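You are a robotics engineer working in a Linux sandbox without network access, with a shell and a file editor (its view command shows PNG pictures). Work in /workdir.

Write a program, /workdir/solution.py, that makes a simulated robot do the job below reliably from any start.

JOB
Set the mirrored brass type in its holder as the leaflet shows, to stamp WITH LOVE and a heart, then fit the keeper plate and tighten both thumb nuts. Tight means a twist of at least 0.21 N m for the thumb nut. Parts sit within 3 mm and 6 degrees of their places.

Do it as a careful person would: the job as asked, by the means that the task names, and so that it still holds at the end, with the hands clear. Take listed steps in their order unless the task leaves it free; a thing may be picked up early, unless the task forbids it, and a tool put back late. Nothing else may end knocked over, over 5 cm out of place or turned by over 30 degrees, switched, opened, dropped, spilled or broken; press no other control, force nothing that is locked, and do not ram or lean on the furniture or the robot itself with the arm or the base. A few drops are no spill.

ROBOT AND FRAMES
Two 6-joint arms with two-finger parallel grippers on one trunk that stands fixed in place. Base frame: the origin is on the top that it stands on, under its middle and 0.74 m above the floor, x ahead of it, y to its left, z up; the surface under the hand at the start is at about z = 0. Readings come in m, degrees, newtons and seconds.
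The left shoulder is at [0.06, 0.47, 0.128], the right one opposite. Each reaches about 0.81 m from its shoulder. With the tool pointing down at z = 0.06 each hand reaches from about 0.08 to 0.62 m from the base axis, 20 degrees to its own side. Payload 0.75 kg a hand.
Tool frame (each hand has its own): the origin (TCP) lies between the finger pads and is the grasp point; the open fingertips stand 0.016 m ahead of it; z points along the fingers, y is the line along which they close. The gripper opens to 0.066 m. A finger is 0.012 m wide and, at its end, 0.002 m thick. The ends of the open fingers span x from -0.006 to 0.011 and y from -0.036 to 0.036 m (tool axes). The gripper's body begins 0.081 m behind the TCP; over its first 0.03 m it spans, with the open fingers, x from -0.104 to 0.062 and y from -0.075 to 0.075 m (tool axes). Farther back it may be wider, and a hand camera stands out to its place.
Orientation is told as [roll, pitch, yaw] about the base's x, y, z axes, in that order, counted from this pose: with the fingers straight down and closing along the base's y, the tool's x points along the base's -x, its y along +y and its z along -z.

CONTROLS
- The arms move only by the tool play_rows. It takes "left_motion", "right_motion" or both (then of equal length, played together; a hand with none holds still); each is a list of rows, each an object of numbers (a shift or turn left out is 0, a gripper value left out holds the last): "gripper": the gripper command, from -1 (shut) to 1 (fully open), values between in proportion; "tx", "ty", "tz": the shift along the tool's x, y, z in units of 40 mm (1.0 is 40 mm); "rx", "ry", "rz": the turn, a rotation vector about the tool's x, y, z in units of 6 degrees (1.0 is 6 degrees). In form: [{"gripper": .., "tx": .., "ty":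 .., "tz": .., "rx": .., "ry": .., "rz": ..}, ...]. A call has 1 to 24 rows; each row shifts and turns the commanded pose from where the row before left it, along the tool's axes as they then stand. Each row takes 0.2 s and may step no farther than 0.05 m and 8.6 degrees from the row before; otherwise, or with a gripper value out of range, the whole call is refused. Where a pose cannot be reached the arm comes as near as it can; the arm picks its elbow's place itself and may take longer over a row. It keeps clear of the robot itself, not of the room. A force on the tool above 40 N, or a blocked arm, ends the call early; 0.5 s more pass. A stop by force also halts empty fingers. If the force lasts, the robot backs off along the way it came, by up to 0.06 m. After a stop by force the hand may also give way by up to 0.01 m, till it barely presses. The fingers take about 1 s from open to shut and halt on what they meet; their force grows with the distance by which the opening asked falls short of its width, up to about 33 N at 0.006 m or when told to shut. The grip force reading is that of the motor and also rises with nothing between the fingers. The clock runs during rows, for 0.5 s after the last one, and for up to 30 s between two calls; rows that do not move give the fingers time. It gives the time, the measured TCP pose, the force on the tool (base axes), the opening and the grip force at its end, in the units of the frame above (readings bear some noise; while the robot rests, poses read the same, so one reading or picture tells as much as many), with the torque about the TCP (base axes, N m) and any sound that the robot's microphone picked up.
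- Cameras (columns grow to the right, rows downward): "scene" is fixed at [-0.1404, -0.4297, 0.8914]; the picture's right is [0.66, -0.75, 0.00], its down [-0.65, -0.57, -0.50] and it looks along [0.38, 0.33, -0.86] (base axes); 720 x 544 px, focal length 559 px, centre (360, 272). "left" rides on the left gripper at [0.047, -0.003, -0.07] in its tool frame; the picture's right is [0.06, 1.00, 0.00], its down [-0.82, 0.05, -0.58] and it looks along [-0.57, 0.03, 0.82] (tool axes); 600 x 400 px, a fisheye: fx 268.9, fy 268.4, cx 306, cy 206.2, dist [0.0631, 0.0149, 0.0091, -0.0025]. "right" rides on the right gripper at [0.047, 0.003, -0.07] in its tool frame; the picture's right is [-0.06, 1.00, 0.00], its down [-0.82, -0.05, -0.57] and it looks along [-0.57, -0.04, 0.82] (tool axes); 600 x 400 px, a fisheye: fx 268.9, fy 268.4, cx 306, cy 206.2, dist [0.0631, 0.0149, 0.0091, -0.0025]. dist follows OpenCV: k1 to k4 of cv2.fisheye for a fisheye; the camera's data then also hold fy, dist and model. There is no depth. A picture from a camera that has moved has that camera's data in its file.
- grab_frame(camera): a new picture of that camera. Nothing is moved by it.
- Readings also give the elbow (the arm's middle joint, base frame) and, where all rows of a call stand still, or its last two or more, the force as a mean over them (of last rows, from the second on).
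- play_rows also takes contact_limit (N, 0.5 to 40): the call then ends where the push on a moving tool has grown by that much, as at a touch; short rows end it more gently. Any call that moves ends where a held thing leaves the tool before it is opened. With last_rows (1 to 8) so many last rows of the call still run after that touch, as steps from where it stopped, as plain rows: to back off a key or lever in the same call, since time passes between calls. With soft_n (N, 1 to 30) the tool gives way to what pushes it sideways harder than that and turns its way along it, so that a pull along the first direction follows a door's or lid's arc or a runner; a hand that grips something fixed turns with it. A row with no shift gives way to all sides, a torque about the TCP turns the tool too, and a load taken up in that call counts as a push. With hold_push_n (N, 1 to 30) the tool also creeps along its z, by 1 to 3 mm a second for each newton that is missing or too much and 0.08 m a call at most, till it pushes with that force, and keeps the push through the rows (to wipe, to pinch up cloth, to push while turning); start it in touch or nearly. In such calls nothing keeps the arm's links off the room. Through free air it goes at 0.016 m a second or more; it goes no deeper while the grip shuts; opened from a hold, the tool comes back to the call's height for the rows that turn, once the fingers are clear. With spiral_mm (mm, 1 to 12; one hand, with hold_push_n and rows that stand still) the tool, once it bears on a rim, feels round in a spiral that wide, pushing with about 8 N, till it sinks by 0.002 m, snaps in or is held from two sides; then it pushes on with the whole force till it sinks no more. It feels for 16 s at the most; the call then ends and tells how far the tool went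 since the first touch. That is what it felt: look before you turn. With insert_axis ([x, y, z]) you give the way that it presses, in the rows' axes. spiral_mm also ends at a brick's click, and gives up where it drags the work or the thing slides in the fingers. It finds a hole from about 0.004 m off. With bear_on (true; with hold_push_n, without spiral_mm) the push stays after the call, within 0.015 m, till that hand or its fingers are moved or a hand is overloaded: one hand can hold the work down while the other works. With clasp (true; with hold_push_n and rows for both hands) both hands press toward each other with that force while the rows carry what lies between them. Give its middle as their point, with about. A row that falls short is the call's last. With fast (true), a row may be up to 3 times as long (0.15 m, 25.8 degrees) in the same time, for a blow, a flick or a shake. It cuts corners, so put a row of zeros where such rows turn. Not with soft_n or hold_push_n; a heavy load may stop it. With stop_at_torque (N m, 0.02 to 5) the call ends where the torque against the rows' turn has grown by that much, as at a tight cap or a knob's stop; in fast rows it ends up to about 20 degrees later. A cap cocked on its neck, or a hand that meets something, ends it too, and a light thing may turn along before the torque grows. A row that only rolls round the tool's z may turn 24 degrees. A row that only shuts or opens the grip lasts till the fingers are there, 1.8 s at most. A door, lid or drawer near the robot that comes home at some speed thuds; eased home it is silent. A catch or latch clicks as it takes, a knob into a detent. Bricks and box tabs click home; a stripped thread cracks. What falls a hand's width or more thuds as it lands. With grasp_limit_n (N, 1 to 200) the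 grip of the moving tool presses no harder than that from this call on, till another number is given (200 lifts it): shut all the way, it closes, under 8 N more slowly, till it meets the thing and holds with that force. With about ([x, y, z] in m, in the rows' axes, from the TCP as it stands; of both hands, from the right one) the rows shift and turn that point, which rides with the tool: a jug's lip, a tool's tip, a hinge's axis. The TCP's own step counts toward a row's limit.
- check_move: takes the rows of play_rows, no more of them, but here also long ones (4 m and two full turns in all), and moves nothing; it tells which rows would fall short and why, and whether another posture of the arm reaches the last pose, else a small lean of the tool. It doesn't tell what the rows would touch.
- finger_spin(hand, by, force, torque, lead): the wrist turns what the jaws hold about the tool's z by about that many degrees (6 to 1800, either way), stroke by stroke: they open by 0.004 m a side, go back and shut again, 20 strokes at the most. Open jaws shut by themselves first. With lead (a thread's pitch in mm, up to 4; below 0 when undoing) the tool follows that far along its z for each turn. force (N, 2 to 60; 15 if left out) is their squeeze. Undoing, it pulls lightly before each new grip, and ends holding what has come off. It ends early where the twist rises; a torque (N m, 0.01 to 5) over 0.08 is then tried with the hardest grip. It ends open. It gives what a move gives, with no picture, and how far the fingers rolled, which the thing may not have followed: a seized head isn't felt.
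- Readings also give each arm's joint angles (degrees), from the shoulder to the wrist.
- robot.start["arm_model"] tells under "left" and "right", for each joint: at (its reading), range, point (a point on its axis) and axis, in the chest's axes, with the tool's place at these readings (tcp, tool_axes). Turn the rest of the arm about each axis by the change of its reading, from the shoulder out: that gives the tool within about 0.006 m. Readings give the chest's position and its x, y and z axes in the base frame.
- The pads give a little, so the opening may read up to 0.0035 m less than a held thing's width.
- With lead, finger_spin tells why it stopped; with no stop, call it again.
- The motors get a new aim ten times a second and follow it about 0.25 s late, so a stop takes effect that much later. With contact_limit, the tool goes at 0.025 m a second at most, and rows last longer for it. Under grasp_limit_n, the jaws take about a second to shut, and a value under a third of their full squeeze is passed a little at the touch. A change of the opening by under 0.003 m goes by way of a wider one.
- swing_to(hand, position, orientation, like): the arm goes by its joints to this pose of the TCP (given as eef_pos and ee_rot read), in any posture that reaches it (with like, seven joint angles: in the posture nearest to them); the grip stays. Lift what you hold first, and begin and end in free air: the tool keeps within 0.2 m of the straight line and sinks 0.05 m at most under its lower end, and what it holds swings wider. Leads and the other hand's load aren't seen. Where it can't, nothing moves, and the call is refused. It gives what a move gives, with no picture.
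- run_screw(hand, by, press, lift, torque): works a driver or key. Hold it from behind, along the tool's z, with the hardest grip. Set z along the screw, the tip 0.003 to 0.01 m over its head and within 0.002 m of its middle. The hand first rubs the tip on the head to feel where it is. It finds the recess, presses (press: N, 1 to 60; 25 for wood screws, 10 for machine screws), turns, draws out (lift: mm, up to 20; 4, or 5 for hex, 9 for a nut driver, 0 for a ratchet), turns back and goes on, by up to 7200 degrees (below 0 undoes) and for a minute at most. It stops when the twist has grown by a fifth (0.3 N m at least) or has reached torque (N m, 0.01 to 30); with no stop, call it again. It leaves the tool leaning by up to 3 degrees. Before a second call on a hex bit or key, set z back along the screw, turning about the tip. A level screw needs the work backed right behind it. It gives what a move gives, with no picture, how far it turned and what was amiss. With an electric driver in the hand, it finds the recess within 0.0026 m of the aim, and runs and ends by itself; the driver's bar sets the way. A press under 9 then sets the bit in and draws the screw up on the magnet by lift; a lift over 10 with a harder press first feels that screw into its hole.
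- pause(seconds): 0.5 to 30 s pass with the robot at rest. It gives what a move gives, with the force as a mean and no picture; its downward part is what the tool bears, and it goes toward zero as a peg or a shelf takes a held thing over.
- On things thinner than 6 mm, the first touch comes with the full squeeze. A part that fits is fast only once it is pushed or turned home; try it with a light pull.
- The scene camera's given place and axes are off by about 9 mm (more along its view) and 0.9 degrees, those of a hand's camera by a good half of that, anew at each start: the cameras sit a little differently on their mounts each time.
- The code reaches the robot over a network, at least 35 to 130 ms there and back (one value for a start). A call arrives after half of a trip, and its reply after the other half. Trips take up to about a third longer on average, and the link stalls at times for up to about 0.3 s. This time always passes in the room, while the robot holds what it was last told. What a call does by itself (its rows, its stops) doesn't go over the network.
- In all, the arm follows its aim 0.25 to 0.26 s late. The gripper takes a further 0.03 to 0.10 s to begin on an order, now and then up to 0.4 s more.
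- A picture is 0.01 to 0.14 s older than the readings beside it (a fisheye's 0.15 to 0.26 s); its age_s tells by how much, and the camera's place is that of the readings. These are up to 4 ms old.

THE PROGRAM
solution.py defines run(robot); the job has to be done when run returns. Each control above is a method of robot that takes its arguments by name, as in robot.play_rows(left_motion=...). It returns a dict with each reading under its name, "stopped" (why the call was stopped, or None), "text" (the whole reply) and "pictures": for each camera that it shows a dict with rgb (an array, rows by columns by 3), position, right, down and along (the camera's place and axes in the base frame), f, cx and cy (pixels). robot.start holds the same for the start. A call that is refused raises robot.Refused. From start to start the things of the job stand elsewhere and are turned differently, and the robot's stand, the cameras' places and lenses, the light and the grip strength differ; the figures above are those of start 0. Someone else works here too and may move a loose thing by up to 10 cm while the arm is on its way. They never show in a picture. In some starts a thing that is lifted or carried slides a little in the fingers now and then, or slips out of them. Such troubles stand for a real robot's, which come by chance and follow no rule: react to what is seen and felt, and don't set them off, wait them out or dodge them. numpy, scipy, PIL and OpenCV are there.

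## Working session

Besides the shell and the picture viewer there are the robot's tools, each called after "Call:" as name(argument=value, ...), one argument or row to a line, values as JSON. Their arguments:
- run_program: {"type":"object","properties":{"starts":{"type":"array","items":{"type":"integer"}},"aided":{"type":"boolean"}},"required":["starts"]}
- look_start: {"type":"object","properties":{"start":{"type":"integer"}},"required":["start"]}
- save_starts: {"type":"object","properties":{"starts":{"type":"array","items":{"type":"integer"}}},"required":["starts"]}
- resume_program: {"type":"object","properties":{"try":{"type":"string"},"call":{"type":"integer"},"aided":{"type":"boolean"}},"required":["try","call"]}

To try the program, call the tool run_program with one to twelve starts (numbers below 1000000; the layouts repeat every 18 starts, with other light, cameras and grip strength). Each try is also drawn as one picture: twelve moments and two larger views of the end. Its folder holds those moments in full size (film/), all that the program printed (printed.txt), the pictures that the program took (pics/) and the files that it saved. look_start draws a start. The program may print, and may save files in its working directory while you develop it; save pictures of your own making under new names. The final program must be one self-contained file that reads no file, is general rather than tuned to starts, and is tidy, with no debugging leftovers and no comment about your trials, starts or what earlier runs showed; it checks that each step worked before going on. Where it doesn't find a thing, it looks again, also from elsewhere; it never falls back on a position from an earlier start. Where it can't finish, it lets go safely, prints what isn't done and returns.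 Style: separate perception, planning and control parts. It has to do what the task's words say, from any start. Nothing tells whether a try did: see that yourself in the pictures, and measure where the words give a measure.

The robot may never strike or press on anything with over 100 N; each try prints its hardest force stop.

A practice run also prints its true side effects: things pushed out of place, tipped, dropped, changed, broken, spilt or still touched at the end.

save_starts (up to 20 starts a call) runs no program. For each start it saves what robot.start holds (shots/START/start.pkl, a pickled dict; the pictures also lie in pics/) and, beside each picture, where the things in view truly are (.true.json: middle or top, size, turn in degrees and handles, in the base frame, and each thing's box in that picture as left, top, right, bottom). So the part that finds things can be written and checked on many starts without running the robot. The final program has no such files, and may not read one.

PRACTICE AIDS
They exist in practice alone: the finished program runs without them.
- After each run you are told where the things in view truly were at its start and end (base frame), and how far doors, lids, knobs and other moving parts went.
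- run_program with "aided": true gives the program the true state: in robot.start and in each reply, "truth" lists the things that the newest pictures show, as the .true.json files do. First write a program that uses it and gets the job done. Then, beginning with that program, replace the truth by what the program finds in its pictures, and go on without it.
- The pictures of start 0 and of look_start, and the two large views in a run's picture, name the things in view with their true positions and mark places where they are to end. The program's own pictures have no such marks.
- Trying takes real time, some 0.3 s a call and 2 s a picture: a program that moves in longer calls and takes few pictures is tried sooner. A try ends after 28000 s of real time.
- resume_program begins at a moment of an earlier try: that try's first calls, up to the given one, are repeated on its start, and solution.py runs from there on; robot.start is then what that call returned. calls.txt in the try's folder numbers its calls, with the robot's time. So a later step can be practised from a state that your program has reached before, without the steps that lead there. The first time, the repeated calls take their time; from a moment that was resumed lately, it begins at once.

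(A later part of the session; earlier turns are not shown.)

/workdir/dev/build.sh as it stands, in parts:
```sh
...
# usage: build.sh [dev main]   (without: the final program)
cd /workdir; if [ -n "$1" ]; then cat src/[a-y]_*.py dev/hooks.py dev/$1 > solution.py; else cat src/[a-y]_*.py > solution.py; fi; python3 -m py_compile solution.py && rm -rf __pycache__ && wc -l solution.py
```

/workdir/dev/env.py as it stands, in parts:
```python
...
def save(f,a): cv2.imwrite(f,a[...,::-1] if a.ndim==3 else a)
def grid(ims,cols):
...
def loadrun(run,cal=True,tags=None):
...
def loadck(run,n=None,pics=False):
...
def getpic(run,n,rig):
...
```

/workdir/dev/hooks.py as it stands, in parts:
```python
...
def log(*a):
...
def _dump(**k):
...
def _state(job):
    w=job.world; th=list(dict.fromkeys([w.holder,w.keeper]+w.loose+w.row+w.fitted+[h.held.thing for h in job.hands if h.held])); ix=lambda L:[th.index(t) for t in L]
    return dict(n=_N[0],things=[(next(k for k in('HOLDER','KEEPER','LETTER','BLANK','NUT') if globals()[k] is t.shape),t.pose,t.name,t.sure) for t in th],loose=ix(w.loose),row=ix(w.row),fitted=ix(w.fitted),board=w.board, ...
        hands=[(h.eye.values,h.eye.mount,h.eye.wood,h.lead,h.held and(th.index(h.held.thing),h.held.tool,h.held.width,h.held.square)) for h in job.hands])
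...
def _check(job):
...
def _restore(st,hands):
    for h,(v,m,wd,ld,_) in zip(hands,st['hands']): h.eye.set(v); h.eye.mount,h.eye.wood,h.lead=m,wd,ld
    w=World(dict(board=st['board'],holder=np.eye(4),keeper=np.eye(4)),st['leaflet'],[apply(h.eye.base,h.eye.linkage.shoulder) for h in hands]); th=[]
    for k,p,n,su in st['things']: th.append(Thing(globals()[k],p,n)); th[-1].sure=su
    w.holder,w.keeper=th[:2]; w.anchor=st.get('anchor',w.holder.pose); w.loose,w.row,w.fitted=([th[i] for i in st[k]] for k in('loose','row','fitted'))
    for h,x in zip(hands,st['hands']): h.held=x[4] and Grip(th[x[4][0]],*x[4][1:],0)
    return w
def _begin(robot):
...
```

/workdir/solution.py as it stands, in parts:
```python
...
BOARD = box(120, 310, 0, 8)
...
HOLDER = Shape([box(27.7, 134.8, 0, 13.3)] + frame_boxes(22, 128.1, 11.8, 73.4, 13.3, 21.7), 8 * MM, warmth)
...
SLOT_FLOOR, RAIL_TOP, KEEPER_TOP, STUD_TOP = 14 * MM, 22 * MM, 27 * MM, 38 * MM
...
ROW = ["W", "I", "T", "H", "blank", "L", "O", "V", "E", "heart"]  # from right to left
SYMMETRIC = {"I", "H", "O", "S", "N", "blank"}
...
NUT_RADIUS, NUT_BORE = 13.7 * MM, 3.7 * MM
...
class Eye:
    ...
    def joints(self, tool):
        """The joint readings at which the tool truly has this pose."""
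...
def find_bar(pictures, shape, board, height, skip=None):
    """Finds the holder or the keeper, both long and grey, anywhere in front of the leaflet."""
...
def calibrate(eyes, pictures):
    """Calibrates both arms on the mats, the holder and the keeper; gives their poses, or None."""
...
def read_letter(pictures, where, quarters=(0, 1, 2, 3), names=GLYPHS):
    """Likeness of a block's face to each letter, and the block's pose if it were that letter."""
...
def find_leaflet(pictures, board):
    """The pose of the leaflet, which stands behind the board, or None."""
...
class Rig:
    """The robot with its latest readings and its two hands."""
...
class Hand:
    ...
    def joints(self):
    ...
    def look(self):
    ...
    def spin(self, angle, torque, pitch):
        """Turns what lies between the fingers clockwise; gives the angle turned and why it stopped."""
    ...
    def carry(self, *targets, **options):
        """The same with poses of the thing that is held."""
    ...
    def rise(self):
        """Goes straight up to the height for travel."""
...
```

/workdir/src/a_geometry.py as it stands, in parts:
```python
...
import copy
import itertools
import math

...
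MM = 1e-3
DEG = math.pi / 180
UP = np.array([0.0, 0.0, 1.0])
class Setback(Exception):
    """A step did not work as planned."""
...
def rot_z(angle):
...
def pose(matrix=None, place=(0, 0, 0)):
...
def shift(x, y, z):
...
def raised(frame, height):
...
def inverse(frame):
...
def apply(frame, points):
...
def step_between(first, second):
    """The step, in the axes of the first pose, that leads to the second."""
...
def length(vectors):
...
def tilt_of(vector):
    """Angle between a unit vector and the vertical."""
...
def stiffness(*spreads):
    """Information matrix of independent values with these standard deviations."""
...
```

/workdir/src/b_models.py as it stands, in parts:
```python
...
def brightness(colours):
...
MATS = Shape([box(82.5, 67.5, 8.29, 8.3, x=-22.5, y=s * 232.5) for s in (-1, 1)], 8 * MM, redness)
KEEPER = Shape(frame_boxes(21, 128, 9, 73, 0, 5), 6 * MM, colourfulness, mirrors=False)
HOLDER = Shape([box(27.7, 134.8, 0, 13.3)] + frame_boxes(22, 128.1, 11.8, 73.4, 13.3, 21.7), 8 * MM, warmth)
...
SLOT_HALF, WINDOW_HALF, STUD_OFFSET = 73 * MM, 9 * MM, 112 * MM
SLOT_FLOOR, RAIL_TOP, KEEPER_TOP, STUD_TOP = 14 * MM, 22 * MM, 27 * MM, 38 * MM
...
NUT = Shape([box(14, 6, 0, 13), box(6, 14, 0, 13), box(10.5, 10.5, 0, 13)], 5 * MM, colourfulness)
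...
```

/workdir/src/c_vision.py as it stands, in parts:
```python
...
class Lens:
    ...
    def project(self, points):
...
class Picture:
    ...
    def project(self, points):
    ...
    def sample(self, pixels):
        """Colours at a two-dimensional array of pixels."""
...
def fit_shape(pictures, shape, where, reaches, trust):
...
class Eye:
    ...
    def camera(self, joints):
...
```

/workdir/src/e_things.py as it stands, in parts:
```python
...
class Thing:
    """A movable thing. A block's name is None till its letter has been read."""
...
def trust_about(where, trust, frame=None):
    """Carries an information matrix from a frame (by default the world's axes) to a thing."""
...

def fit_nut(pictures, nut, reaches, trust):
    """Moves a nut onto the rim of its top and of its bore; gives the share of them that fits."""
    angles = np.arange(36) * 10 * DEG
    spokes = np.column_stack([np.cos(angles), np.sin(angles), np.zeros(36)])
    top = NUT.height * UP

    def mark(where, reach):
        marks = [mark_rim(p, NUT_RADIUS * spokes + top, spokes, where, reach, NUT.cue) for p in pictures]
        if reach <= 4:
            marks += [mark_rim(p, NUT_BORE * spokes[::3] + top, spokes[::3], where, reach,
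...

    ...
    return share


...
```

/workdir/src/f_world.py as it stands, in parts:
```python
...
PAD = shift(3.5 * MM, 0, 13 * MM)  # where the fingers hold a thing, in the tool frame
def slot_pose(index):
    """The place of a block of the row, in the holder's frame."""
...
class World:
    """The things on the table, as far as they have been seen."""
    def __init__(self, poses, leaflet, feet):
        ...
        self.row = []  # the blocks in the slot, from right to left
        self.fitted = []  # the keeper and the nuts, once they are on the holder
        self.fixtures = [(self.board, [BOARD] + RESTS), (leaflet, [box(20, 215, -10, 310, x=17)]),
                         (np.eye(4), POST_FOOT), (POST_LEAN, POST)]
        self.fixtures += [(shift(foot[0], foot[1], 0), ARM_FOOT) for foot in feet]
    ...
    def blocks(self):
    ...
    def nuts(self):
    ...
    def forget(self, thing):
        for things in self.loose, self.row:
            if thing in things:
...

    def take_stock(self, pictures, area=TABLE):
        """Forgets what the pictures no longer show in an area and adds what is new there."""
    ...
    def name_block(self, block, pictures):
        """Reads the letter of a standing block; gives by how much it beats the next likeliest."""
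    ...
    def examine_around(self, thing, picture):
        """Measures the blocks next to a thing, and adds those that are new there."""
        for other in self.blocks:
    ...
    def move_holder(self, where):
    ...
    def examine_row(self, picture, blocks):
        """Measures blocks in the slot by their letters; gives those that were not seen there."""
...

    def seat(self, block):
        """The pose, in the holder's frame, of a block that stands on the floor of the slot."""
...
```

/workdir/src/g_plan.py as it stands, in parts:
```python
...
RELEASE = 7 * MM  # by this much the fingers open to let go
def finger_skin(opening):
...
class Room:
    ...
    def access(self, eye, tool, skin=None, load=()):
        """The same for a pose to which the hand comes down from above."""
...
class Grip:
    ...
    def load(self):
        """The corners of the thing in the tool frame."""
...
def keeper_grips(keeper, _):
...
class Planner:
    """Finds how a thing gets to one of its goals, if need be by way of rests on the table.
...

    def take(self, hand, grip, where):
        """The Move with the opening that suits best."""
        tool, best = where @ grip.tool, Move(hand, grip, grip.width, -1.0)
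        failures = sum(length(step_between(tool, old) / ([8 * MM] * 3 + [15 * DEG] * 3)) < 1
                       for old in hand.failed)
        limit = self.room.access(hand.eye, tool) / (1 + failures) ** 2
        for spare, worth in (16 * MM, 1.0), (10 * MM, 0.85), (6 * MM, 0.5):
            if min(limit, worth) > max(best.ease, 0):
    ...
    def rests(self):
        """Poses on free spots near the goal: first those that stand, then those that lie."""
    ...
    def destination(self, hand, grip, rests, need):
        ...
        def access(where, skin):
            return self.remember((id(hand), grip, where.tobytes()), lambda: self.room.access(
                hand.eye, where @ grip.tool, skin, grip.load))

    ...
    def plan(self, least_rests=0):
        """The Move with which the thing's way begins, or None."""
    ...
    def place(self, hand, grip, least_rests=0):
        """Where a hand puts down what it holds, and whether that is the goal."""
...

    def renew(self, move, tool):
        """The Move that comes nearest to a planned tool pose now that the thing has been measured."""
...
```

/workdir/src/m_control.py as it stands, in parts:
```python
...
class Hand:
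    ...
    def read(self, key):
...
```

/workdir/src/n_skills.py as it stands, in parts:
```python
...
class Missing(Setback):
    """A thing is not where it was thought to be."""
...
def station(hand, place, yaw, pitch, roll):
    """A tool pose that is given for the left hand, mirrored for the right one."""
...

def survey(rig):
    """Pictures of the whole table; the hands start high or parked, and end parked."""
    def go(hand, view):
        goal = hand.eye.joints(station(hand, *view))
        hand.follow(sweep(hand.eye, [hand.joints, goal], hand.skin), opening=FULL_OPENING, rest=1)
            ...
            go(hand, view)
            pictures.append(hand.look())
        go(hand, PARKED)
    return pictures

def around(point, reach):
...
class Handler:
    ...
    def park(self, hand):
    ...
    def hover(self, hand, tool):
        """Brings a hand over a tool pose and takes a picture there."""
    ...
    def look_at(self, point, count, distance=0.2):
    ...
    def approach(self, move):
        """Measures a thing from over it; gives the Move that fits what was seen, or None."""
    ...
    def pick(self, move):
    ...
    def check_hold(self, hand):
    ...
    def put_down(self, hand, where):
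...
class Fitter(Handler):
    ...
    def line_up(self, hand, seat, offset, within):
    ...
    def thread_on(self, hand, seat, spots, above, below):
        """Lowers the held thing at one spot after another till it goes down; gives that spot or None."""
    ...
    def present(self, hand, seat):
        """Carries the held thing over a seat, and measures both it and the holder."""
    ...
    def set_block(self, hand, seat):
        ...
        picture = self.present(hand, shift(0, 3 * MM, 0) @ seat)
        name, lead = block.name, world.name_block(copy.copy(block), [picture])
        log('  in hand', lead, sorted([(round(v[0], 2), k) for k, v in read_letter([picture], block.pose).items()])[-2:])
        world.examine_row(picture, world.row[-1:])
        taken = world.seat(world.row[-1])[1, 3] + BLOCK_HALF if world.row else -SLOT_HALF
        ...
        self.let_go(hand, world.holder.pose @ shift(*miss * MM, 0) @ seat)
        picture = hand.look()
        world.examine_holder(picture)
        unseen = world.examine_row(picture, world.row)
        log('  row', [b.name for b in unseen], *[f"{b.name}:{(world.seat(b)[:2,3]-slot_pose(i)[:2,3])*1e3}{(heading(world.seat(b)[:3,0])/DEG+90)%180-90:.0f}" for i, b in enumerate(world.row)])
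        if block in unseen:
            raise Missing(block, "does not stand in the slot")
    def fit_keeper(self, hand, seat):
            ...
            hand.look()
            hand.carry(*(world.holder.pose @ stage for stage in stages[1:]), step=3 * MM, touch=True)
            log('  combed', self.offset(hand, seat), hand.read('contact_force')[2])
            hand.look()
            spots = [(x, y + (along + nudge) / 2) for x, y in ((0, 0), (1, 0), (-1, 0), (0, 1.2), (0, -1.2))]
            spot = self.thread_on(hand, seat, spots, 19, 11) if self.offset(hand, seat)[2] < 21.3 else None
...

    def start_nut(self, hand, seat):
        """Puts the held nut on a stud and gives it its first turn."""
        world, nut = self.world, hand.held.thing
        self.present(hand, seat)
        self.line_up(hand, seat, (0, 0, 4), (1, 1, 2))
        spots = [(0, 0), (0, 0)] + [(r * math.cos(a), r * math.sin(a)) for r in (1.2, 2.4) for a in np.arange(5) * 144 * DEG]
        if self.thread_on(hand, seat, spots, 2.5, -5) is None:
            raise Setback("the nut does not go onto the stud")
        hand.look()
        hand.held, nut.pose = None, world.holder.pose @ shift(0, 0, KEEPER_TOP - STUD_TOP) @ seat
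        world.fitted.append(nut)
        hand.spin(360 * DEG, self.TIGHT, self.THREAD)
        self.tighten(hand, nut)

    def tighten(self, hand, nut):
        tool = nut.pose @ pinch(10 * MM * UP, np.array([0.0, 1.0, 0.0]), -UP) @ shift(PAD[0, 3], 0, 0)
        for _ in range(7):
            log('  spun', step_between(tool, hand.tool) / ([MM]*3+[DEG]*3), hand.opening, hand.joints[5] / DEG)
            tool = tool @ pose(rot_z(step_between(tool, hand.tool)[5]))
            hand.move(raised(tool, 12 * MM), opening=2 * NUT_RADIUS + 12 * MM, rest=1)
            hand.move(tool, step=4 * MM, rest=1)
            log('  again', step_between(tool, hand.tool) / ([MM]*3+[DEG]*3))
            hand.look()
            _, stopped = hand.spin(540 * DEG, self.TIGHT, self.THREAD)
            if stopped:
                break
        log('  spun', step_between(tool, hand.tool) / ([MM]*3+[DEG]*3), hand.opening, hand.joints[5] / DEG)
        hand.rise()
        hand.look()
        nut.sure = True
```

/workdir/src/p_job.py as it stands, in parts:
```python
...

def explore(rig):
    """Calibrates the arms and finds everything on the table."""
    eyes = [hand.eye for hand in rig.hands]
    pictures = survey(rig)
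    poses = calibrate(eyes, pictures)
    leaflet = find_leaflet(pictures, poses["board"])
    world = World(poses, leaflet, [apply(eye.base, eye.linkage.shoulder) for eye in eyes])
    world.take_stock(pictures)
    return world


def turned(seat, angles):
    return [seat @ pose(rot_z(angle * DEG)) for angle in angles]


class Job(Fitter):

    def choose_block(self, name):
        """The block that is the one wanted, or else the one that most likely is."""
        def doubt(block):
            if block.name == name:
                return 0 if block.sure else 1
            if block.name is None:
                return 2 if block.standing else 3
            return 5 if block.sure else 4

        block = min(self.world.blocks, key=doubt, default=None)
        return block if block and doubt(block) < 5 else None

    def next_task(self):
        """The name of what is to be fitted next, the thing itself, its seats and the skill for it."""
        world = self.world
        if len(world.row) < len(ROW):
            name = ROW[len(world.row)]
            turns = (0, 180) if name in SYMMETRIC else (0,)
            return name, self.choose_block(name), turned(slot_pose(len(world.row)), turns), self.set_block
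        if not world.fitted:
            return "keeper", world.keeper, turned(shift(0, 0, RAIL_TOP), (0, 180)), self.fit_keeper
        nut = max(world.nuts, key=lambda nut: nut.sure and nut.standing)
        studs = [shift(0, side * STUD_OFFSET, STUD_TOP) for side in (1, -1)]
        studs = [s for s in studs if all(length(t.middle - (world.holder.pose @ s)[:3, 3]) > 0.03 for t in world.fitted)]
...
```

```bash
cd /workdir; cat runs/017_start8/log.txt | sed 's/ cpu=[0-9]*//' | cut -c1-300
```

```text
[236 t=352] pause {'seconds': 0.5}  None | 
[238 t=354]   holder [-0.36 -0.53 -0.14 -0.02  0.04  0.09] 0.85
[238 t=354]   row [] W:[-0.25 -0.45] I:[ 0.11 -0.6 ] T:[ 0.01 -0.1 ] H:[ 0.04 -0.41] blank:[ 0.91 -0.27] L:[ 0.27 -0.7 ] O:[ 0.19 -1.22] V:[ 0.09 -1.35] E:[ 0.2  -0.78] heart:[ 0.42 -0.77]
[240 t=356] approach keeper keeper False True [0.1  0.25 0.17 0.05 0.02 0.02]
[242 t=359] pick keeper left ease 1.00 open 58 lean 0 err [ 0.52  1.33 -3.44 -0.22 -0.27  0.27]
[244 t=361]   width -0.7 32.6
[247 t=365]   held True [ 1.54  0.1   0.89  0.05 -0.13  0.33]
[249 t=367]   row ['heart'] W:[-0.21 -0.45] I:[ 0.15 -0.47] T:[ 0.11 -0.19] H:[ 0.14 -0.55] blank:[ 0.91 -0.27] L:[ 0.4 -0.9] O:[ 0.29 -1.28] V:[ 0.25 -1.41] E:[ 0.35 -0.72] heart:[ 0.42 -0.77]
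[249 t=367]   keeper 0 1 -0.6102916302783908 0.13424418073187563
[251 t=370]    steer [0 0 0] [ 1.18 -0.32  1.73] [ 0.   -0.12 -0.  ] 1.2
[253 t=373]   combed [-1.14  0.17 17.56] -1.5
[255 t=375]    steer [ 0.   -0.31 11.  ] [0.1  0.26 9.86] [0.18 0.15 0.11] 0.1
[256 t=377]    steer [ 0.   -0.31  1.  ] [-0.56  0.06  1.83] [ 0.08  0.05 -0.1 ] 7.4
[261 t=391] approach nut nut True True [ 0.87 -0.23  0.04 -0.02  0.03  5.04]
[263 t=394] pick nut left ease 1.00 open 43 lean 20 err [-0.17  1.34  1.39 -0.29  0.12 -0.3 ]
[264 t=394]   width -0.8 33.2
[267 t=400]   held True [ 1.58 -0.17 -0.26 -0.44  1.05  0.06]
[269 t=403] put nut [ 255. -135.    8.] [ 1.02 -0.87 -1.14 -0.41 -0.11 -0.01]
[274 t=413] approach nut nut True True [-0.13 -0.58  0.    0.    0.    3.74]
[276 t=417] pick nut right ease 1.00 open 43 lean 0 err [-0.4   0.7  -1.07 -0.11 -0.12 -0.23]
[277 t=418]   width -2.3 33.0
[280 t=422]   held True [0.64 0.4  0.26 1.9  1.61 0.01]
[280 t=422]   holder [ 0.72  0.27  0.23 -0.05 -0.01 -0.39] 0.7
[281 t=424]    steer [0 0 4] [0.93 0.24 5.31] [ 0.2  -0.28  0.15] 0.5
[282 t=426]    steer [ 0  0 -5] [ 0.37 -0.26 -5.41] [-0.19  0.21 -0.22] 2.0
[284 t=461] finger_spin {'hand': 'right', 'by': 360.0, 'torque': 0.3, 'lead': 1.0}  None | fingers rolled: 360.0 / strokes: 4
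[284 t=461]   spun [  1.35  -2.21   0.35   3.71   1.19 -60.15] 0.0594 7.665613195189261
[286 t=464]   again [-0.38  0.81 -2.24 -0.29 -0.25  0.07]
[288 t=546] finger_spin {'hand': 'right', 'by': 540.0, 'torque': 0.3, 'lead': 1.0}  None | fingers rolled: 540.0 / strokes: 5
[288 t=546]   spun [-1.38 -1.33  6.38  0.56  0.97 37.37] 0.0653 43.10150285179446
[290 t=548]   again [-0.13 -0.45 -0.69 -0.05  0.21 -0.1 ]
[292 t=590] finger_spin {'hand': 'right', 'by': 540.0, 'torque': 0.3, 'lead': 1.0}  None | fingers rolled: 540.0 / strokes: 5
[292 t=590]   spun [ 0.99 -0.97  3.61  0.8   0.82 -1.99] 0.0394 41.234237088611124
[294 t=592]   again [-0.2   0.21 -1.61 -0.08 -0.18 -0.13]
[296 t=633] finger_spin {'hand': 'right', 'by': 540.0, 'torque': 0.3, 'lead': 1.0}  None | fingers rolled: 540.0 / strokes: 5
[296 t=633]   spun [ 2.31 -0.05  1.24  0.45 -0.09 -1.84] 0.0394 39.87673606953247
[298 t=636]   again [ 0.68  0.39 -1.18 -0.04  0.12 -0.07]
[300 t=663] finger_spin {'hand': 'right', 'by': 540.0, 'torque': 0.3, 'lead': 1.0} STOP the twist at the wrist rose to the torque asked for | fingers rolled: 213.0 / strokes: 4 / stopped: the twist at the wrist rose to the torque asked for
[300 t=663]   spun [ 1.9   1.25 -0.06  0.88  1.19 37.04] 0.0401 76.11451158760143
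```

```bash
cd /workdir
cat > /tmp/k2.py <<'E'
exec(open('/workdir/dev/env.py').read())
ims=[]
for run,n0,n,dx,dz in (('014_start8',237,243,-.67,-.82),('016_start8',242,248,-.88,-.35),('017_start8',240,247,.3,-1.)):
    rig,w=loadck(run,n0); p=getpic(run,n,rig); q=getpic(run,n0,rig)
    tool=p.camera@inverse(p.eye.mount)
    g=min(keeper_grips(w.keeper,None),key=lambda g:length(step_between(tool,w.keeper.pose@g.tool)[3:]))
    nom=tool@inverse(g.tool@shift(dx*MM,0,dz*MM))
    k,sh=fit_shape([p],KEEPER,nom,(7,3,2),trust_about(nom,stiffness(.01*MM,.5*MM,2*MM,3*DEG,7*DEG,2*DEG),tool@PAD)); print(run,sh,step_between(nom,k)/([MM]*3+[DEG]*3))
    for pic,kk in (p,k),(q,w.keeper.pose):
        # unwrap the far end onto the keeper's top plane
        ys=np.arange(-135,-55,.1); xs=np.arange(-25,25,.2)
        G=np.stack(np.broadcast_arrays(xs[None],ys[:,None],5.),-1)*MM
        a=pic.sample(pic.project(apply(kk,G))).astype(np.uint8); a=cv2.LUT(a,(255*(np.arange(256)/255)**.6).astype(np.uint8))
        eye=apply(inverse(kk),pic.camera[:3,3]); yb=-73+5*(eye[1]*1e3+73)/(eye[2]*1e3)
        for y in -128,-112,-73,yb: r=int((y+135)*10); a[r,100:110]=a[r,140:150]=(255,0,0)
        ims.append(a)
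save('/tmp/a.png',np.hstack(ims))
E
python3 /tmp/k2.py
```

```text
014_start8 0.7619047619047619 [ 0.12 -0.01  2.04 -0.21  0.86  0.08]
016_start8 0.6712328767123288 [ 0.11 -0.00  2.08 -0.04  1.98  0.05]
017_start8 0.5238095238095238 [-0.09 -0.01  0.79 -0.23  0.40  0.40]
```

View /tmp/a.png

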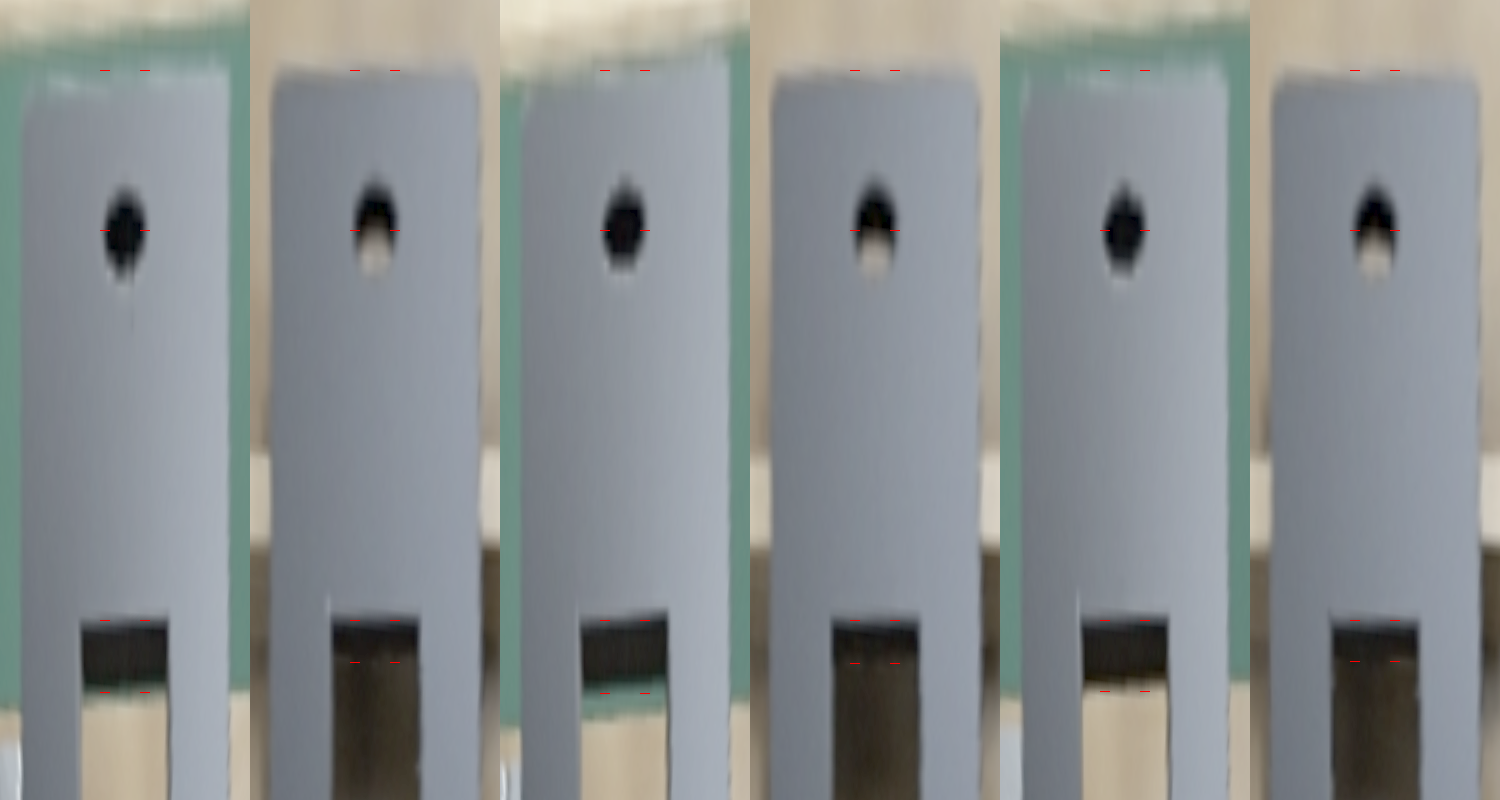

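```bash
cd /workdir; sed -i 's/KEEPER = Shape(frame_boxes(21, 128, 9, 73, 0, 5), 6 \* MM, colourfulness, mirrors=False)/KEEPER = Shape(frame_boxes(21, 127.6, 9, 73, 0, 5), 6 * MM, colourfulness)/' src/b_models.py
cat > /tmp/l1.py <<'E'
exec(open('/workdir/dev/env.py').read())
for run in ['007_start2','007_start9','008_start1','008_start15','008_start16','008_start6']:
    D=pickle.load(open(f'/workdir/runs/{run}/dump.pkl','rb')); print(run,[(p[0],p[1]) for p in D['pics'] if p[4]=='leaf'])
D,eyes,P=loadrun('008_start6',True,lambda t:t=='leaf')
save('/tmp/a.png',grid([p.rgb[::-1,::-1] for p in P][:4],2))
E
python3 /tmp/l1.py
```

```text
007_start2 [(188, 'right'), (190, 'right')]
007_start9 [(188, 'right'), (190, 'right')]
008_start1 [(180, 'right'), (182, 'right')]
008_start15 [(192, 'right'), (194, 'right')]
008_start16 [(184, 'right'), (186, 'right')]
008_start6 [(186, 'right'), (188, 'right')]
```

View /tmp/a.png

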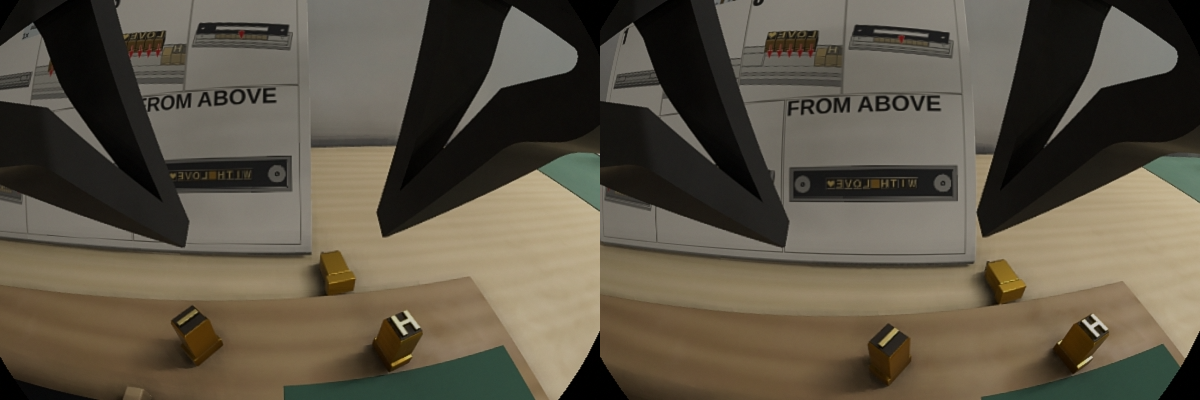

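```bash
cd /workdir; cat > /tmp/l1.py <<'E'
exec(open('/workdir/dev/env.py').read())
ims=[]
for run in ['007_start2','007_start9','008_start1','008_start15','008_start16','008_start6']:
    D,eyes,P=loadrun(run,True,lambda t:t=='leaf'); p=P[1]
    # pinhole view, then homography from the dark keeper's outline
    u,v=np.meshgrid(np.arange(1400),np.arange(700)); R=np.stack([(700-u)/1100,(350-v)/1100+.05,np.ones_like(u,float)],-1)
    a=cv2.remap(p.rgb,p.lens.project(R).astype(np.float32),None,cv2.INTER_CUBIC); g=cv2.GaussianBlur(a.mean(-1),None,2)
    n,lab,st,_=cv2.connectedComponentsWithStats((g<.42*np.median(g[g>np.median(g)])).astype(np.uint8))
    c=[i for i in range(1,n) if 450<st[i,2]<900 and st[i,3]<220]
    if not c: print(run,'none'); continue
    ys,xs=np.nonzero(lab==c[0]); Q=np.c_[xs,ys].astype(np.float32)
    cs=np.float32([Q[np.argmin(Q@d)] for d in ((1,1),(-1,1),(-1,-1),(1,-1))])
    H=cv2.getPerspectiveTransform(cs,np.float32([(60,35),(1340,35),(1340,245),(60,245)]))
    b=cv2.warpPerspective(a,H,(1400,280),flags=cv2.INTER_CUBIC); b=np.clip(b*(230/np.percentile(b,98)),0,255).astype(np.uint8); ims.append(b)
    gg=b.astype(float); nut=[]
    for x0 in 140,1260:
        w=np.maximum(gg[70:210,x0-75:x0+75].mean(-1)-np.percentile(gg[70:210,x0-75:x0+75].mean(-1),25)-15,0); w=np.minimum(w,30); nut.append((w.sum(0)*np.arange(x0-75,x0+75)).sum()/w.sum())
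    y=(gg[112:168,:,0]+gg[112:168,:,1]-2*gg[112:168,:,2]).mean(0); sc=224/(nut[1]-nut[0]); mid=np.mean(nut); out=[]
    for i in range(10):
        c0=mid+(i-4.5)*14.3/sc
        for _ in range(3):
            xs=np.arange(int(c0-6.5/sc),int(c0+6.5/sc)+1); w=np.maximum(y[xs]-np.percentile(y[400:1000],5),0)**2; c0=(xs*w).sum()/w.sum()
        out.append((c0-mid)*sc)
    print(run,np.array(nut),np.array(out))
save('/tmp/a.png',np.vstack(ims[:4]))
E
python3 /tmp/l1.py
```

```text
007_start2 none
007_start9 none
008_start1 none
008_start15 none
008_start16 none
008_start6 [  132.74  1256.00] [-66.55 -51.37 -38.18 -24.01   0.67   3.59  17.71  31.75  46.96  62.09]
```

View /tmp/a.png

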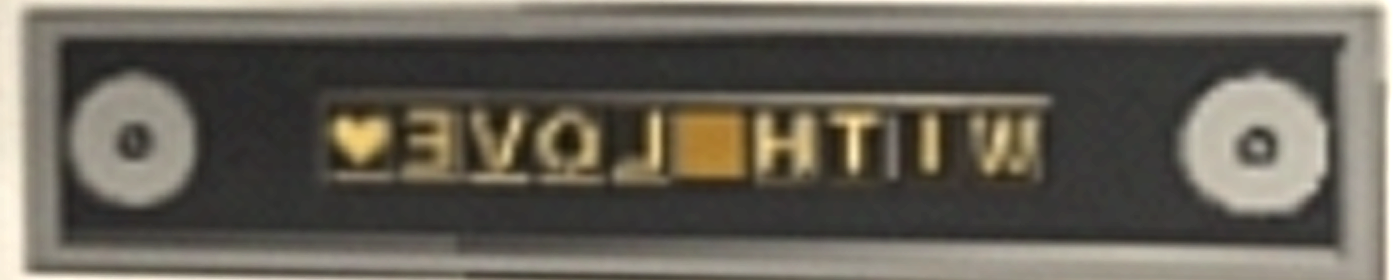

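```bash
cd /workdir
cat > /tmp/k1.py <<'E'
exec(open('/workdir/dev/env.py').read())
run='017_start8'; rig,w=loadck(run,400)
D=pickle.load(open(f'/workdir/runs/{run}/dump.pkl','rb')); ns=[p[0] for p in D['pics']]; print(ns)
ims=[getpic(run,n,rig).rgb[::-1,::-1] for n in (252,254,259,287,299,ns[-1])]
save('/tmp/a.png',grid(ims,2))
E
python3 /tmp/k1.py
```

```text
[238, 240, 247, 249, 252, 254, 259, 261, 267, 274, 280, 283, 287, 291, 295, 299, 302]
```

View /tmp/a.png

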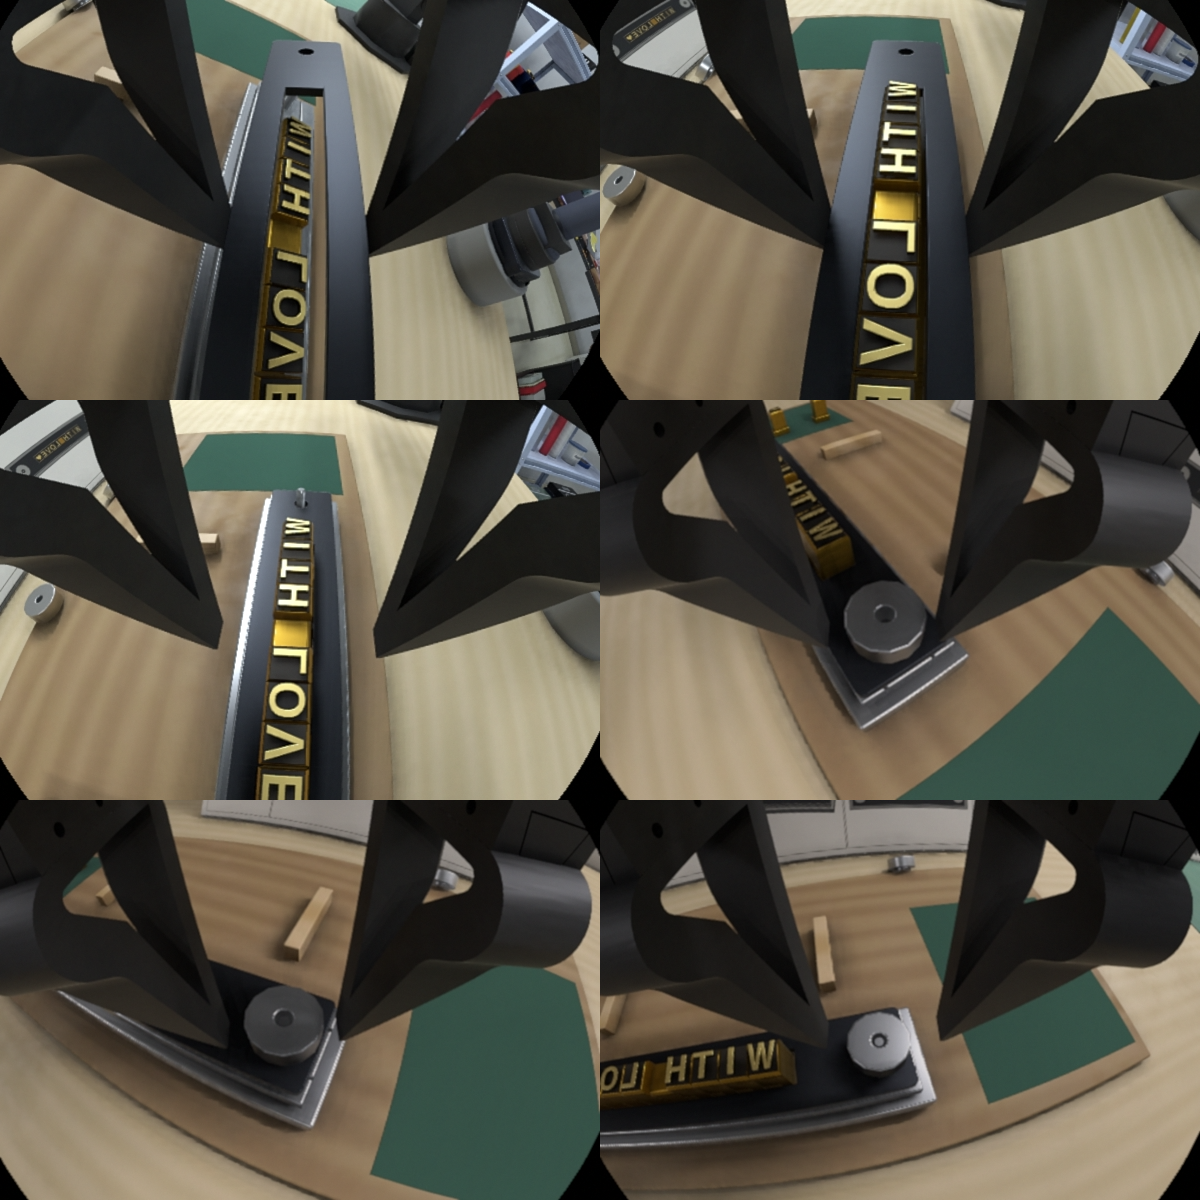

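```bash
cd /workdir; python3 - <<'E'
def sub(f,a,b,n=1):
    s=open(f).read(); assert a in s,(f,a); open(f,'w').write(s.replace(a,b,n))
sub('src/e_things.py','def fit_nut(pictures, nut, reaches, trust):','def fit_nut(pictures, nut, reaches, trust, cue=colourfulness):')
sub('src/e_things.py','spokes, where, reach, NUT.cue) for p','spokes, where, reach, cue) for p')
E
cat > /tmp/k3.py <<'E'
exec(open('/workdir/dev/env.py').read())
for run,ns in ('017_start8',(287,291,295,299,302,259)),('014_start8',(310,312,314,316)):
  rig,w=loadck(run,400)
  for n in ns:
    p=getpic(run,n,rig); out=[]
    for cue in None,(lambda c:-.1*brightness(c)):
      best=[]
      for z in 0,3,6,9:
        seat=w.holder.pose@shift(0,-STUD_OFFSET,KEEPER_TOP); t=Thing(NUT,raised(seat,z*MM),'nut')
        sh=fit_nut([p],t,(5,3,2),stiffness([1*MM]*2,3*MM,[.5*DEG]*3),cue); best.append((round(sh,2),step_between(seat,t.pose)[:3]/MM))
      out.append(max(best,key=lambda b:b[0]))
    print(n,*out)
E
python3 /tmp/k3.py
```

```text
287 (0.69, array([-0.45, -1.15,  5.90])) (0.6, array([-0.48, -1.24,  6.11]))
291 (0.62, array([-0.97, -0.94,  4.71])) (0.38, array([-0.38, -0.34,  3.30]))
295 (0.54, array([-0.54, -0.44,  1.48])) (0.44, array([-1.41, -1.02,  2.84]))
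299 (0.62, array([-1.71, -1.08,  1.64])) (0.56, array([-1.76, -1.12,  1.77]))
302 (0.81, array([-1.14, -0.31,  0.38])) (0.79, array([-1.15, -0.31,  0.41]))
259 (0.12, array([-0.26, -0.01,  6.21])) (0.04, array([-0.19,  0.08, -1.01]))
310 (0.71, array([-0.50, -1.67,  5.89])) (0.71, array([-0.52, -1.74,  6.02]))
312 (0.67, array([-0.47, -1.78,  5.15])) (0.71, array([-0.49, -1.83,  5.21]))
314 (0.69, array([-0.60, -1.86,  4.20])) (0.75, array([-0.63, -1.90,  4.25]))
316 (0.83, array([ 0.11, -2.24,  0.19])) (0.79, array([-0.25, -1.79,  0.84]))
```

```bash
cd /workdir; python3 - <<'E'
def sub(f,a,b,n=1):
    s=open(f).read(); assert a in s,(f,a); open(f,'w').write(s.replace(a,b,n))
def cut(f,a,b,new):
    s=open(f).read(); i=s.index(a); j=s.index(b,i) if b else len(s); open(f,'w').write(s[:i]+new+s[j:])
F='src/f_world.py'
sub(F,'''        self.fitted = []  # the keeper and the nuts, once they are on the holder
''','''        self.fitted = []  # the keeper and the nuts, once they are on the holder
        self.tight = []  # the nuts that have been tightened
''')
sub(F,'for things in self.loose, self.row:','for things in self.loose, self.row, self.fitted:')
sub(F,'''    def take_stock(self''','''    def find_bars(self, pictures):
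        """Finds the holder and the keeper anew, in case that they have been moved."""
        where = find_bar(pictures, HOLDER, self.board, BOARD[1, 2])
        if where is None:
            raise Setback("the holder is not to be seen")
        self.anchor = where if where[:3, 0] @ self.anchor[:3, 0] > 0 else where @ pose(rot_z(180 * DEG))
        self.move_holder(self.anchor)
        if self.keeper not in self.fitted:
            found = (find_bar(pictures, KEEPER, self.board, height, where) for height in (20 * MM, 6 * MM))
            self.keeper.pose = next((place for place in found if place is not None), self.keeper.pose)

    def take_stock(self''')
sub(F,'"""Measures the blocks next to a thing, and adds those that are new there."""','"""Measures the blocks next to a thing."""')
sub(F,'''    def seat(self, block):''','''    def examine_nut(self, picture, nut):
        """Measures a nut on its stud; gives its height over the keeper, or None if it is not seen."""
        side = np.sign(self.seat(nut)[1, 3])
        seated = self.holder.pose @ shift(0, side * STUD_OFFSET, KEEPER_TOP)
        trials = [Thing(NUT, raised(seated, height * MM)) for height in range(0, 13, 3)]
        trust = stiffness([1 * MM] * 2, 3 * MM, [0.5 * DEG] * 3)
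        shares = [fit_nut([picture], trial, (5, 3, 2), trust, None) for trial in trials]
        log('  nut', np.round(max(shares), 2), step_between(seated, trials[np.argmax(shares)].pose)[:3] / MM)
        if max(shares) < 0.35:
            return None
        nut.pose = trials[np.argmax(shares)].pose
        return step_between(seated, nut.pose)[2]

    def seat(self, block):''')
F='src/g_plan.py'
cut(F,'''        failures = sum(length(step_between(tool, old)''','''        for spare, worth''','''        limit = self.room.access(hand.eye, tool) * self.promise(hand, tool)
''')
sub(F,'''    def take(self, hand''','''    @staticmethod
    def promise(hand, tool):
        """1 for a tool pose that is new, less for one at which the hand has failed before."""
        failures = sum(length(step_between(tool, old) / ([8 * MM] * 3 + [15 * DEG] * 3)) < 1 for old in hand.failed)
        return 1 / (1 + failures) ** 2

    def take(self, hand''')
sub(F,'''                hand.eye, where @ grip.tool, skin, grip.load))''','''                hand.eye, where @ grip.tool, skin, grip.load) * self.promise(hand, where @ grip.tool))''')
sub(F,'''    def renew(self''','''    def refuge(self, hand, grip, origin):
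        """Where a hand can put away what it holds: where it came from, or else on a free spot."""
        skin = finger_skin(grip.width + RELEASE)
        places = [origin] + ([] if self.thing.shape is KEEPER else sum(self.rests(), []))
        eases = ((self.room.access(hand.eye, where @ grip.tool, skin, grip.load)
                  * self.promise(hand, where @ grip.tool), where) for where in places)
        return next((where for ease, where in eases if ease > 0.3), origin)

    def renew(self''')
F='src/n_skills.py'
cut(F,'''    def start_nut(self''',None,'''    def start_nut(self, hand, seat):
        """Puts the held nut on a stud and gives it its first turn."""
        world, nut = self.world, hand.held.thing
        self.present(hand, seat)
        self.line_up(hand, seat, (0, 0, 4), (1, 1, 2))
        ring = [(math.cos(angle), math.sin(angle)) for angle in np.arange(5) * 144 * DEG]
        spots = [(0, 0)] * 2 + [(radius * x, radius * y) for radius in (1.2, 2.4) for x, y in ring]
        if self.thread_on(hand, seat, spots, 2.5, -5) is None:
            raise Setback("the nut does not go onto the stud")
        nut.pose, hand.held = hand.carried, None
        world.fitted.append(nut)
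        hand.spin(360 * DEG, self.TIGHT, self.THREAD)

    def tighten(self, nut):
        """Runs a nut down, centring the fingers anew for each turn, till it is seated and tight."""
        world = self.world
        moves = Planner(world, self.hands, nut, [], world.fitted).moves(nut.pose, True)
        if not moves:
            raise Setback("no hand reaches the nut on its stud")
        hand, grip, held_fast = moves[0].hand, raised(moves[0].grip.tool, 3.5 * MM), False
        for _ in range(12):
            height = world.examine_nut(self.hover(hand, nut.pose @ grip), nut)
            if height is None:
                raise Missing(nut, "is not on its stud")
            hand.move(nut.pose @ grip, opening=2 * NUT_RADIUS + 12 * MM, touch=True)
            log('  at', step_between(nut.pose @ grip, hand.tool) / ([MM]*3+[DEG]*3), hand.joints[5] / DEG)
            angle, stop = hand.spin(360 * DEG, self.TIGHT, self.THREAD)
            log('  spun', step_between(nut.pose @ grip, hand.tool) / ([MM]*3+[DEG]*3), hand.opening)
            reached = "torque asked" in (stop or "")
            if reached and held_fast and angle < 90 * DEG:
                if height > 3 * MM:
                    raise Setback("the nut jams above the keeper")
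                world.tight.append(nut)
                return
            held_fast = reached
        raise Setback("the nut does not get tight")
''')
sub(F,'''            hand.look()
            hand.carry(*(world''','''            hand.carry(*(world''')
sub(F,'''            hand.look()
            spots = [(x, y + (along''','''            spots = [(x, y + (along''')
sub(F,'''                hand.look()
                return
''','''                picture = hand.look()
                unseen = world.examine_row(picture, world.row)
                log('  row', [b.name for b in unseen], *[f"{b.name}:{(world.seat(b)[:2,3]-slot_pose(i)[:2,3])*1e3}" for i, b in enumerate(world.row)])
                return
''')
sub(F,'''        name, lead = block.name, world.name_block(copy.copy(block), [picture])
        log('  in hand', lead, sorted([(round(v[0], 2), k) for k, v in read_letter([picture], block.pose).items()])[-2:])
''','''        log('  in hand', sorted([(round(v[0], 2), k) for k, v in read_letter([picture], block.pose).items()])[-2:])
''')
F='src/p_job.py'
cut(F,'def explore(rig):',None,'''def explore(rig):
    """Calibrates the arms and finds everything on the table, if need be from other heights too."""
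    eyes = [hand.eye for hand in rig.hands]
    for lift in 0, 30 * MM, 15 * MM:
        pictures = survey(rig, lift)
        poses = calibrate(eyes, pictures)
        leaflet = find_leaflet(pictures, poses["board"]) if poses else None
        if leaflet is not None:
            world = World(poses, leaflet, [apply(eye.base, eye.linkage.shoulder) for eye in eyes])
            world.take_stock(pictures)
            return world
    raise Setback("the board, the holder, the keeper and the leaflet were not all found")


def turned(seat, angles):
    return [seat @ pose(rot_z(angle * DEG)) for angle in angles]


class Job(Fitter):
    """Decides step by step what is to be done next, and makes up for setbacks."""

    def __init__(self, rig, world):
        super().__init__(rig, world)
        self.missing = []  # things that have to be looked for
        self.surveys = 0

    def undone(self):
        world = self.world
        return ([f"set {name}" for name in ROW[len(world.row):]] + ["fit the keeper"] * (not world.fitted)
                + ["tighten a nut"] * (2 - len(world.tight)))

    def work(self):
        setbacks = 0
        for _ in range(120):
            if not self.undone() or setbacks > 25 or self.surveys > 5:
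                return
            try:
                self.step()
            except Setback as setback:
                print(f"Setback: {setback}")
                log('SETBACK', setback)
                setbacks += 1
                self.missing += [setback.thing] if isinstance(setback, Missing) else []

    def step(self):
        world = self.world
        loose_nuts = [nut for nut in world.fitted[1:] if nut not in world.tight]
        if any(hand.held for hand in self.hands):
            self.put_away()
        elif self.missing:
            self.search(self.missing.pop())
        elif len(world.row) < len(ROW):
            name = ROW[len(world.row)]
            seats = turned(slot_pose(len(world.row)), (0, 180) if name in SYMMETRIC else (0,))
            self.fetch(name, self.choose_block(name), seats, self.set_block)
        elif not world.fitted:
            self.fetch("keeper", world.keeper, turned(shift(0, 0, RAIL_TOP), (0, 180)), self.fit_keeper)
        elif loose_nuts:
            self.tighten(loose_nuts[0])
        else:
            nut = max(world.nuts[::-1], key=lambda nut: nut.sure and nut.standing, default=None)
            sides = [-world.seat(fitted)[1, 3] for fitted in world.fitted[1:]] or [world.seat(nut or world.holder)[1, 3]]
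            stud = shift(0, math.copysign(STUD_OFFSET, sides[0]), STUD_TOP)
            self.fetch("nut", nut, turned(stud, range(0, 360, 30)), self.start_nut)

    def choose_block(self, name):
        """The block that is the one wanted, or else the one that most likely is."""
        def doubt(block):
            if block.name == name:
                return 0 if block.sure else 1
            if block.name is None:
                return 2 if block.standing else 3
            return 5 if block.sure else 4

        block = min(self.world.blocks[::-1], key=doubt, default=None)
        return block if block and doubt(block) < 5 else None

    def fetch(self, name, thing, seats, fit):
        """Takes a thing one stage nearer to one of its seats."""
        world = self.world
        if thing is None:
            return self.look_over()
        goals = [world.holder.pose @ seat for seat in seats]
        move = Planner(world, self.hands, thing, goals).plan()
        if not move:
            raise Missing(thing, "cannot be taken")
        old = thing.pose
        move = self.approach(move)
        log('approach', name, thing.name, thing.sure, bool(move), step_between(old, thing.pose)/([MM]*3+[DEG]*3))
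        if thing in world.blocks and thing.standing and not thing.sure:
            self.read_closely(thing)
        elif move and (thing.name == name or not thing.standing):
            self.pick(move)
            where, final = Planner(world, self.hands, thing, goals).place(move.hand, move.hand.held)
            if where is None:
                raise Setback(f"there is no place for the {name}")
            if final:
                fit(move.hand, inverse(world.holder.pose) @ where)
            else:
                self.put_down(move.hand, where)

    def read_closely(self, block):
        pictures = block.views[-1:] + self.look_at(block.middle + 15 * MM * UP, 2, 0.13)
        lead = self.world.name_block(block, pictures)
        log('read closely', block.name, lead)
        if block.name is None:
            raise Missing(block, "cannot be read")
        block.sure = True

    def put_away(self):
        for hand in self.hands:
            if hand.held:
                hand.rise()
                self.check_hold(hand)
                planner = Planner(self.world, self.hands, hand.held.thing, [self.origin])
                self.put_down(hand, planner.refuge(hand, hand.held, self.origin))

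    def search(self, thing):
        """Looks for a thing round the place where it was last known to be."""
        self.world.forget(thing)
        if thing in (self.world.holder, self.world.keeper):
            self.look_over()
        else:
            self.world.take_stock(self.look_at(thing.middle, 4, 0.22), around(thing.middle, 0.14))
        log('stock', [(t.name, np.round(t.middle * 1e3).astype(int).tolist(), round(tilt_of(t.pose[:3, 2]) / DEG)) for t in self.world.loose if length(t.middle - thing.middle) < 0.16])

    def look_over(self):
        self.surveys += 1
        for hand in self.hands:
            self.park(hand)
        pictures = survey(self.rig, self.surveys % 3 * 12 * MM)
        self.world.find_bars(pictures)
        self.world.take_stock(pictures)
        log('survey', [(t.name, np.round(t.middle * 1e3).astype(int).tolist(), round(tilt_of(t.pose[:3, 2]) / DEG)) for t in self.world.loose])

    def leave(self):
        """Lets go of what is held and takes both hands clear."""
        for action in [self.put_away] * 2 + [functools.partial(self.park, hand) for hand in self.hands]:
            try:
                action()
            except Setback as setback:
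                print(f"Setback: {setback}")


def run(robot):
    rig = Rig(robot)
    try:
        job = Job(rig, explore(rig))
    except Setback as setback:
        print(f"Nothing was done: {setback}")
        return
    job.work()
    job.leave()
    print("Not done: " + ", ".join(job.undone()) if job.undone() else "The job is done.")
''')
sub('src/a_geometry.py','import itertools\n','import functools\nimport itertools\n')
sub('src/n_skills.py','def survey(rig):','def survey(rig, lift):')
sub('src/n_skills.py','goal = hand.eye.joints(station(hand, *view))','goal = hand.eye.joints(raised(station(hand, *view), lift))')
sub('dev/hooks.py',"anchor=w.anchor,","anchor=w.anchor,tight=ix(w.tight),")
sub('dev/hooks.py',"w.anchor=st.get('anchor',w.holder.pose);","w.anchor=st.get('anchor',w.holder.pose); w.tight=[th[i] for i in st.get('tight',[])];")
E
cat > dev/m_a.py <<'E'
_step=Job.step
def _st(self):
    _check(self); _dump(); _step(self)
Job.step=_st
def run(robot):
    try:
        rig,world=_begin(robot); job=Job(rig,world); log('world',[(t.name,np.round(t.middle*1e3).astype(int).tolist(),round(tilt_of(t.pose[:3,2])/DEG)) for t in world.loose])
        job.work(); job.leave(); log('END',job.undone()); print('END',job.undone()); _check(job)
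    except Exception: log(traceback.format_exc()); print('EXC')
    _dump()
E
dev/build.sh m_a.py; python3 -m pyflakes solution.py 2>/dev/null | head
```

```text
2314 solution.py
```

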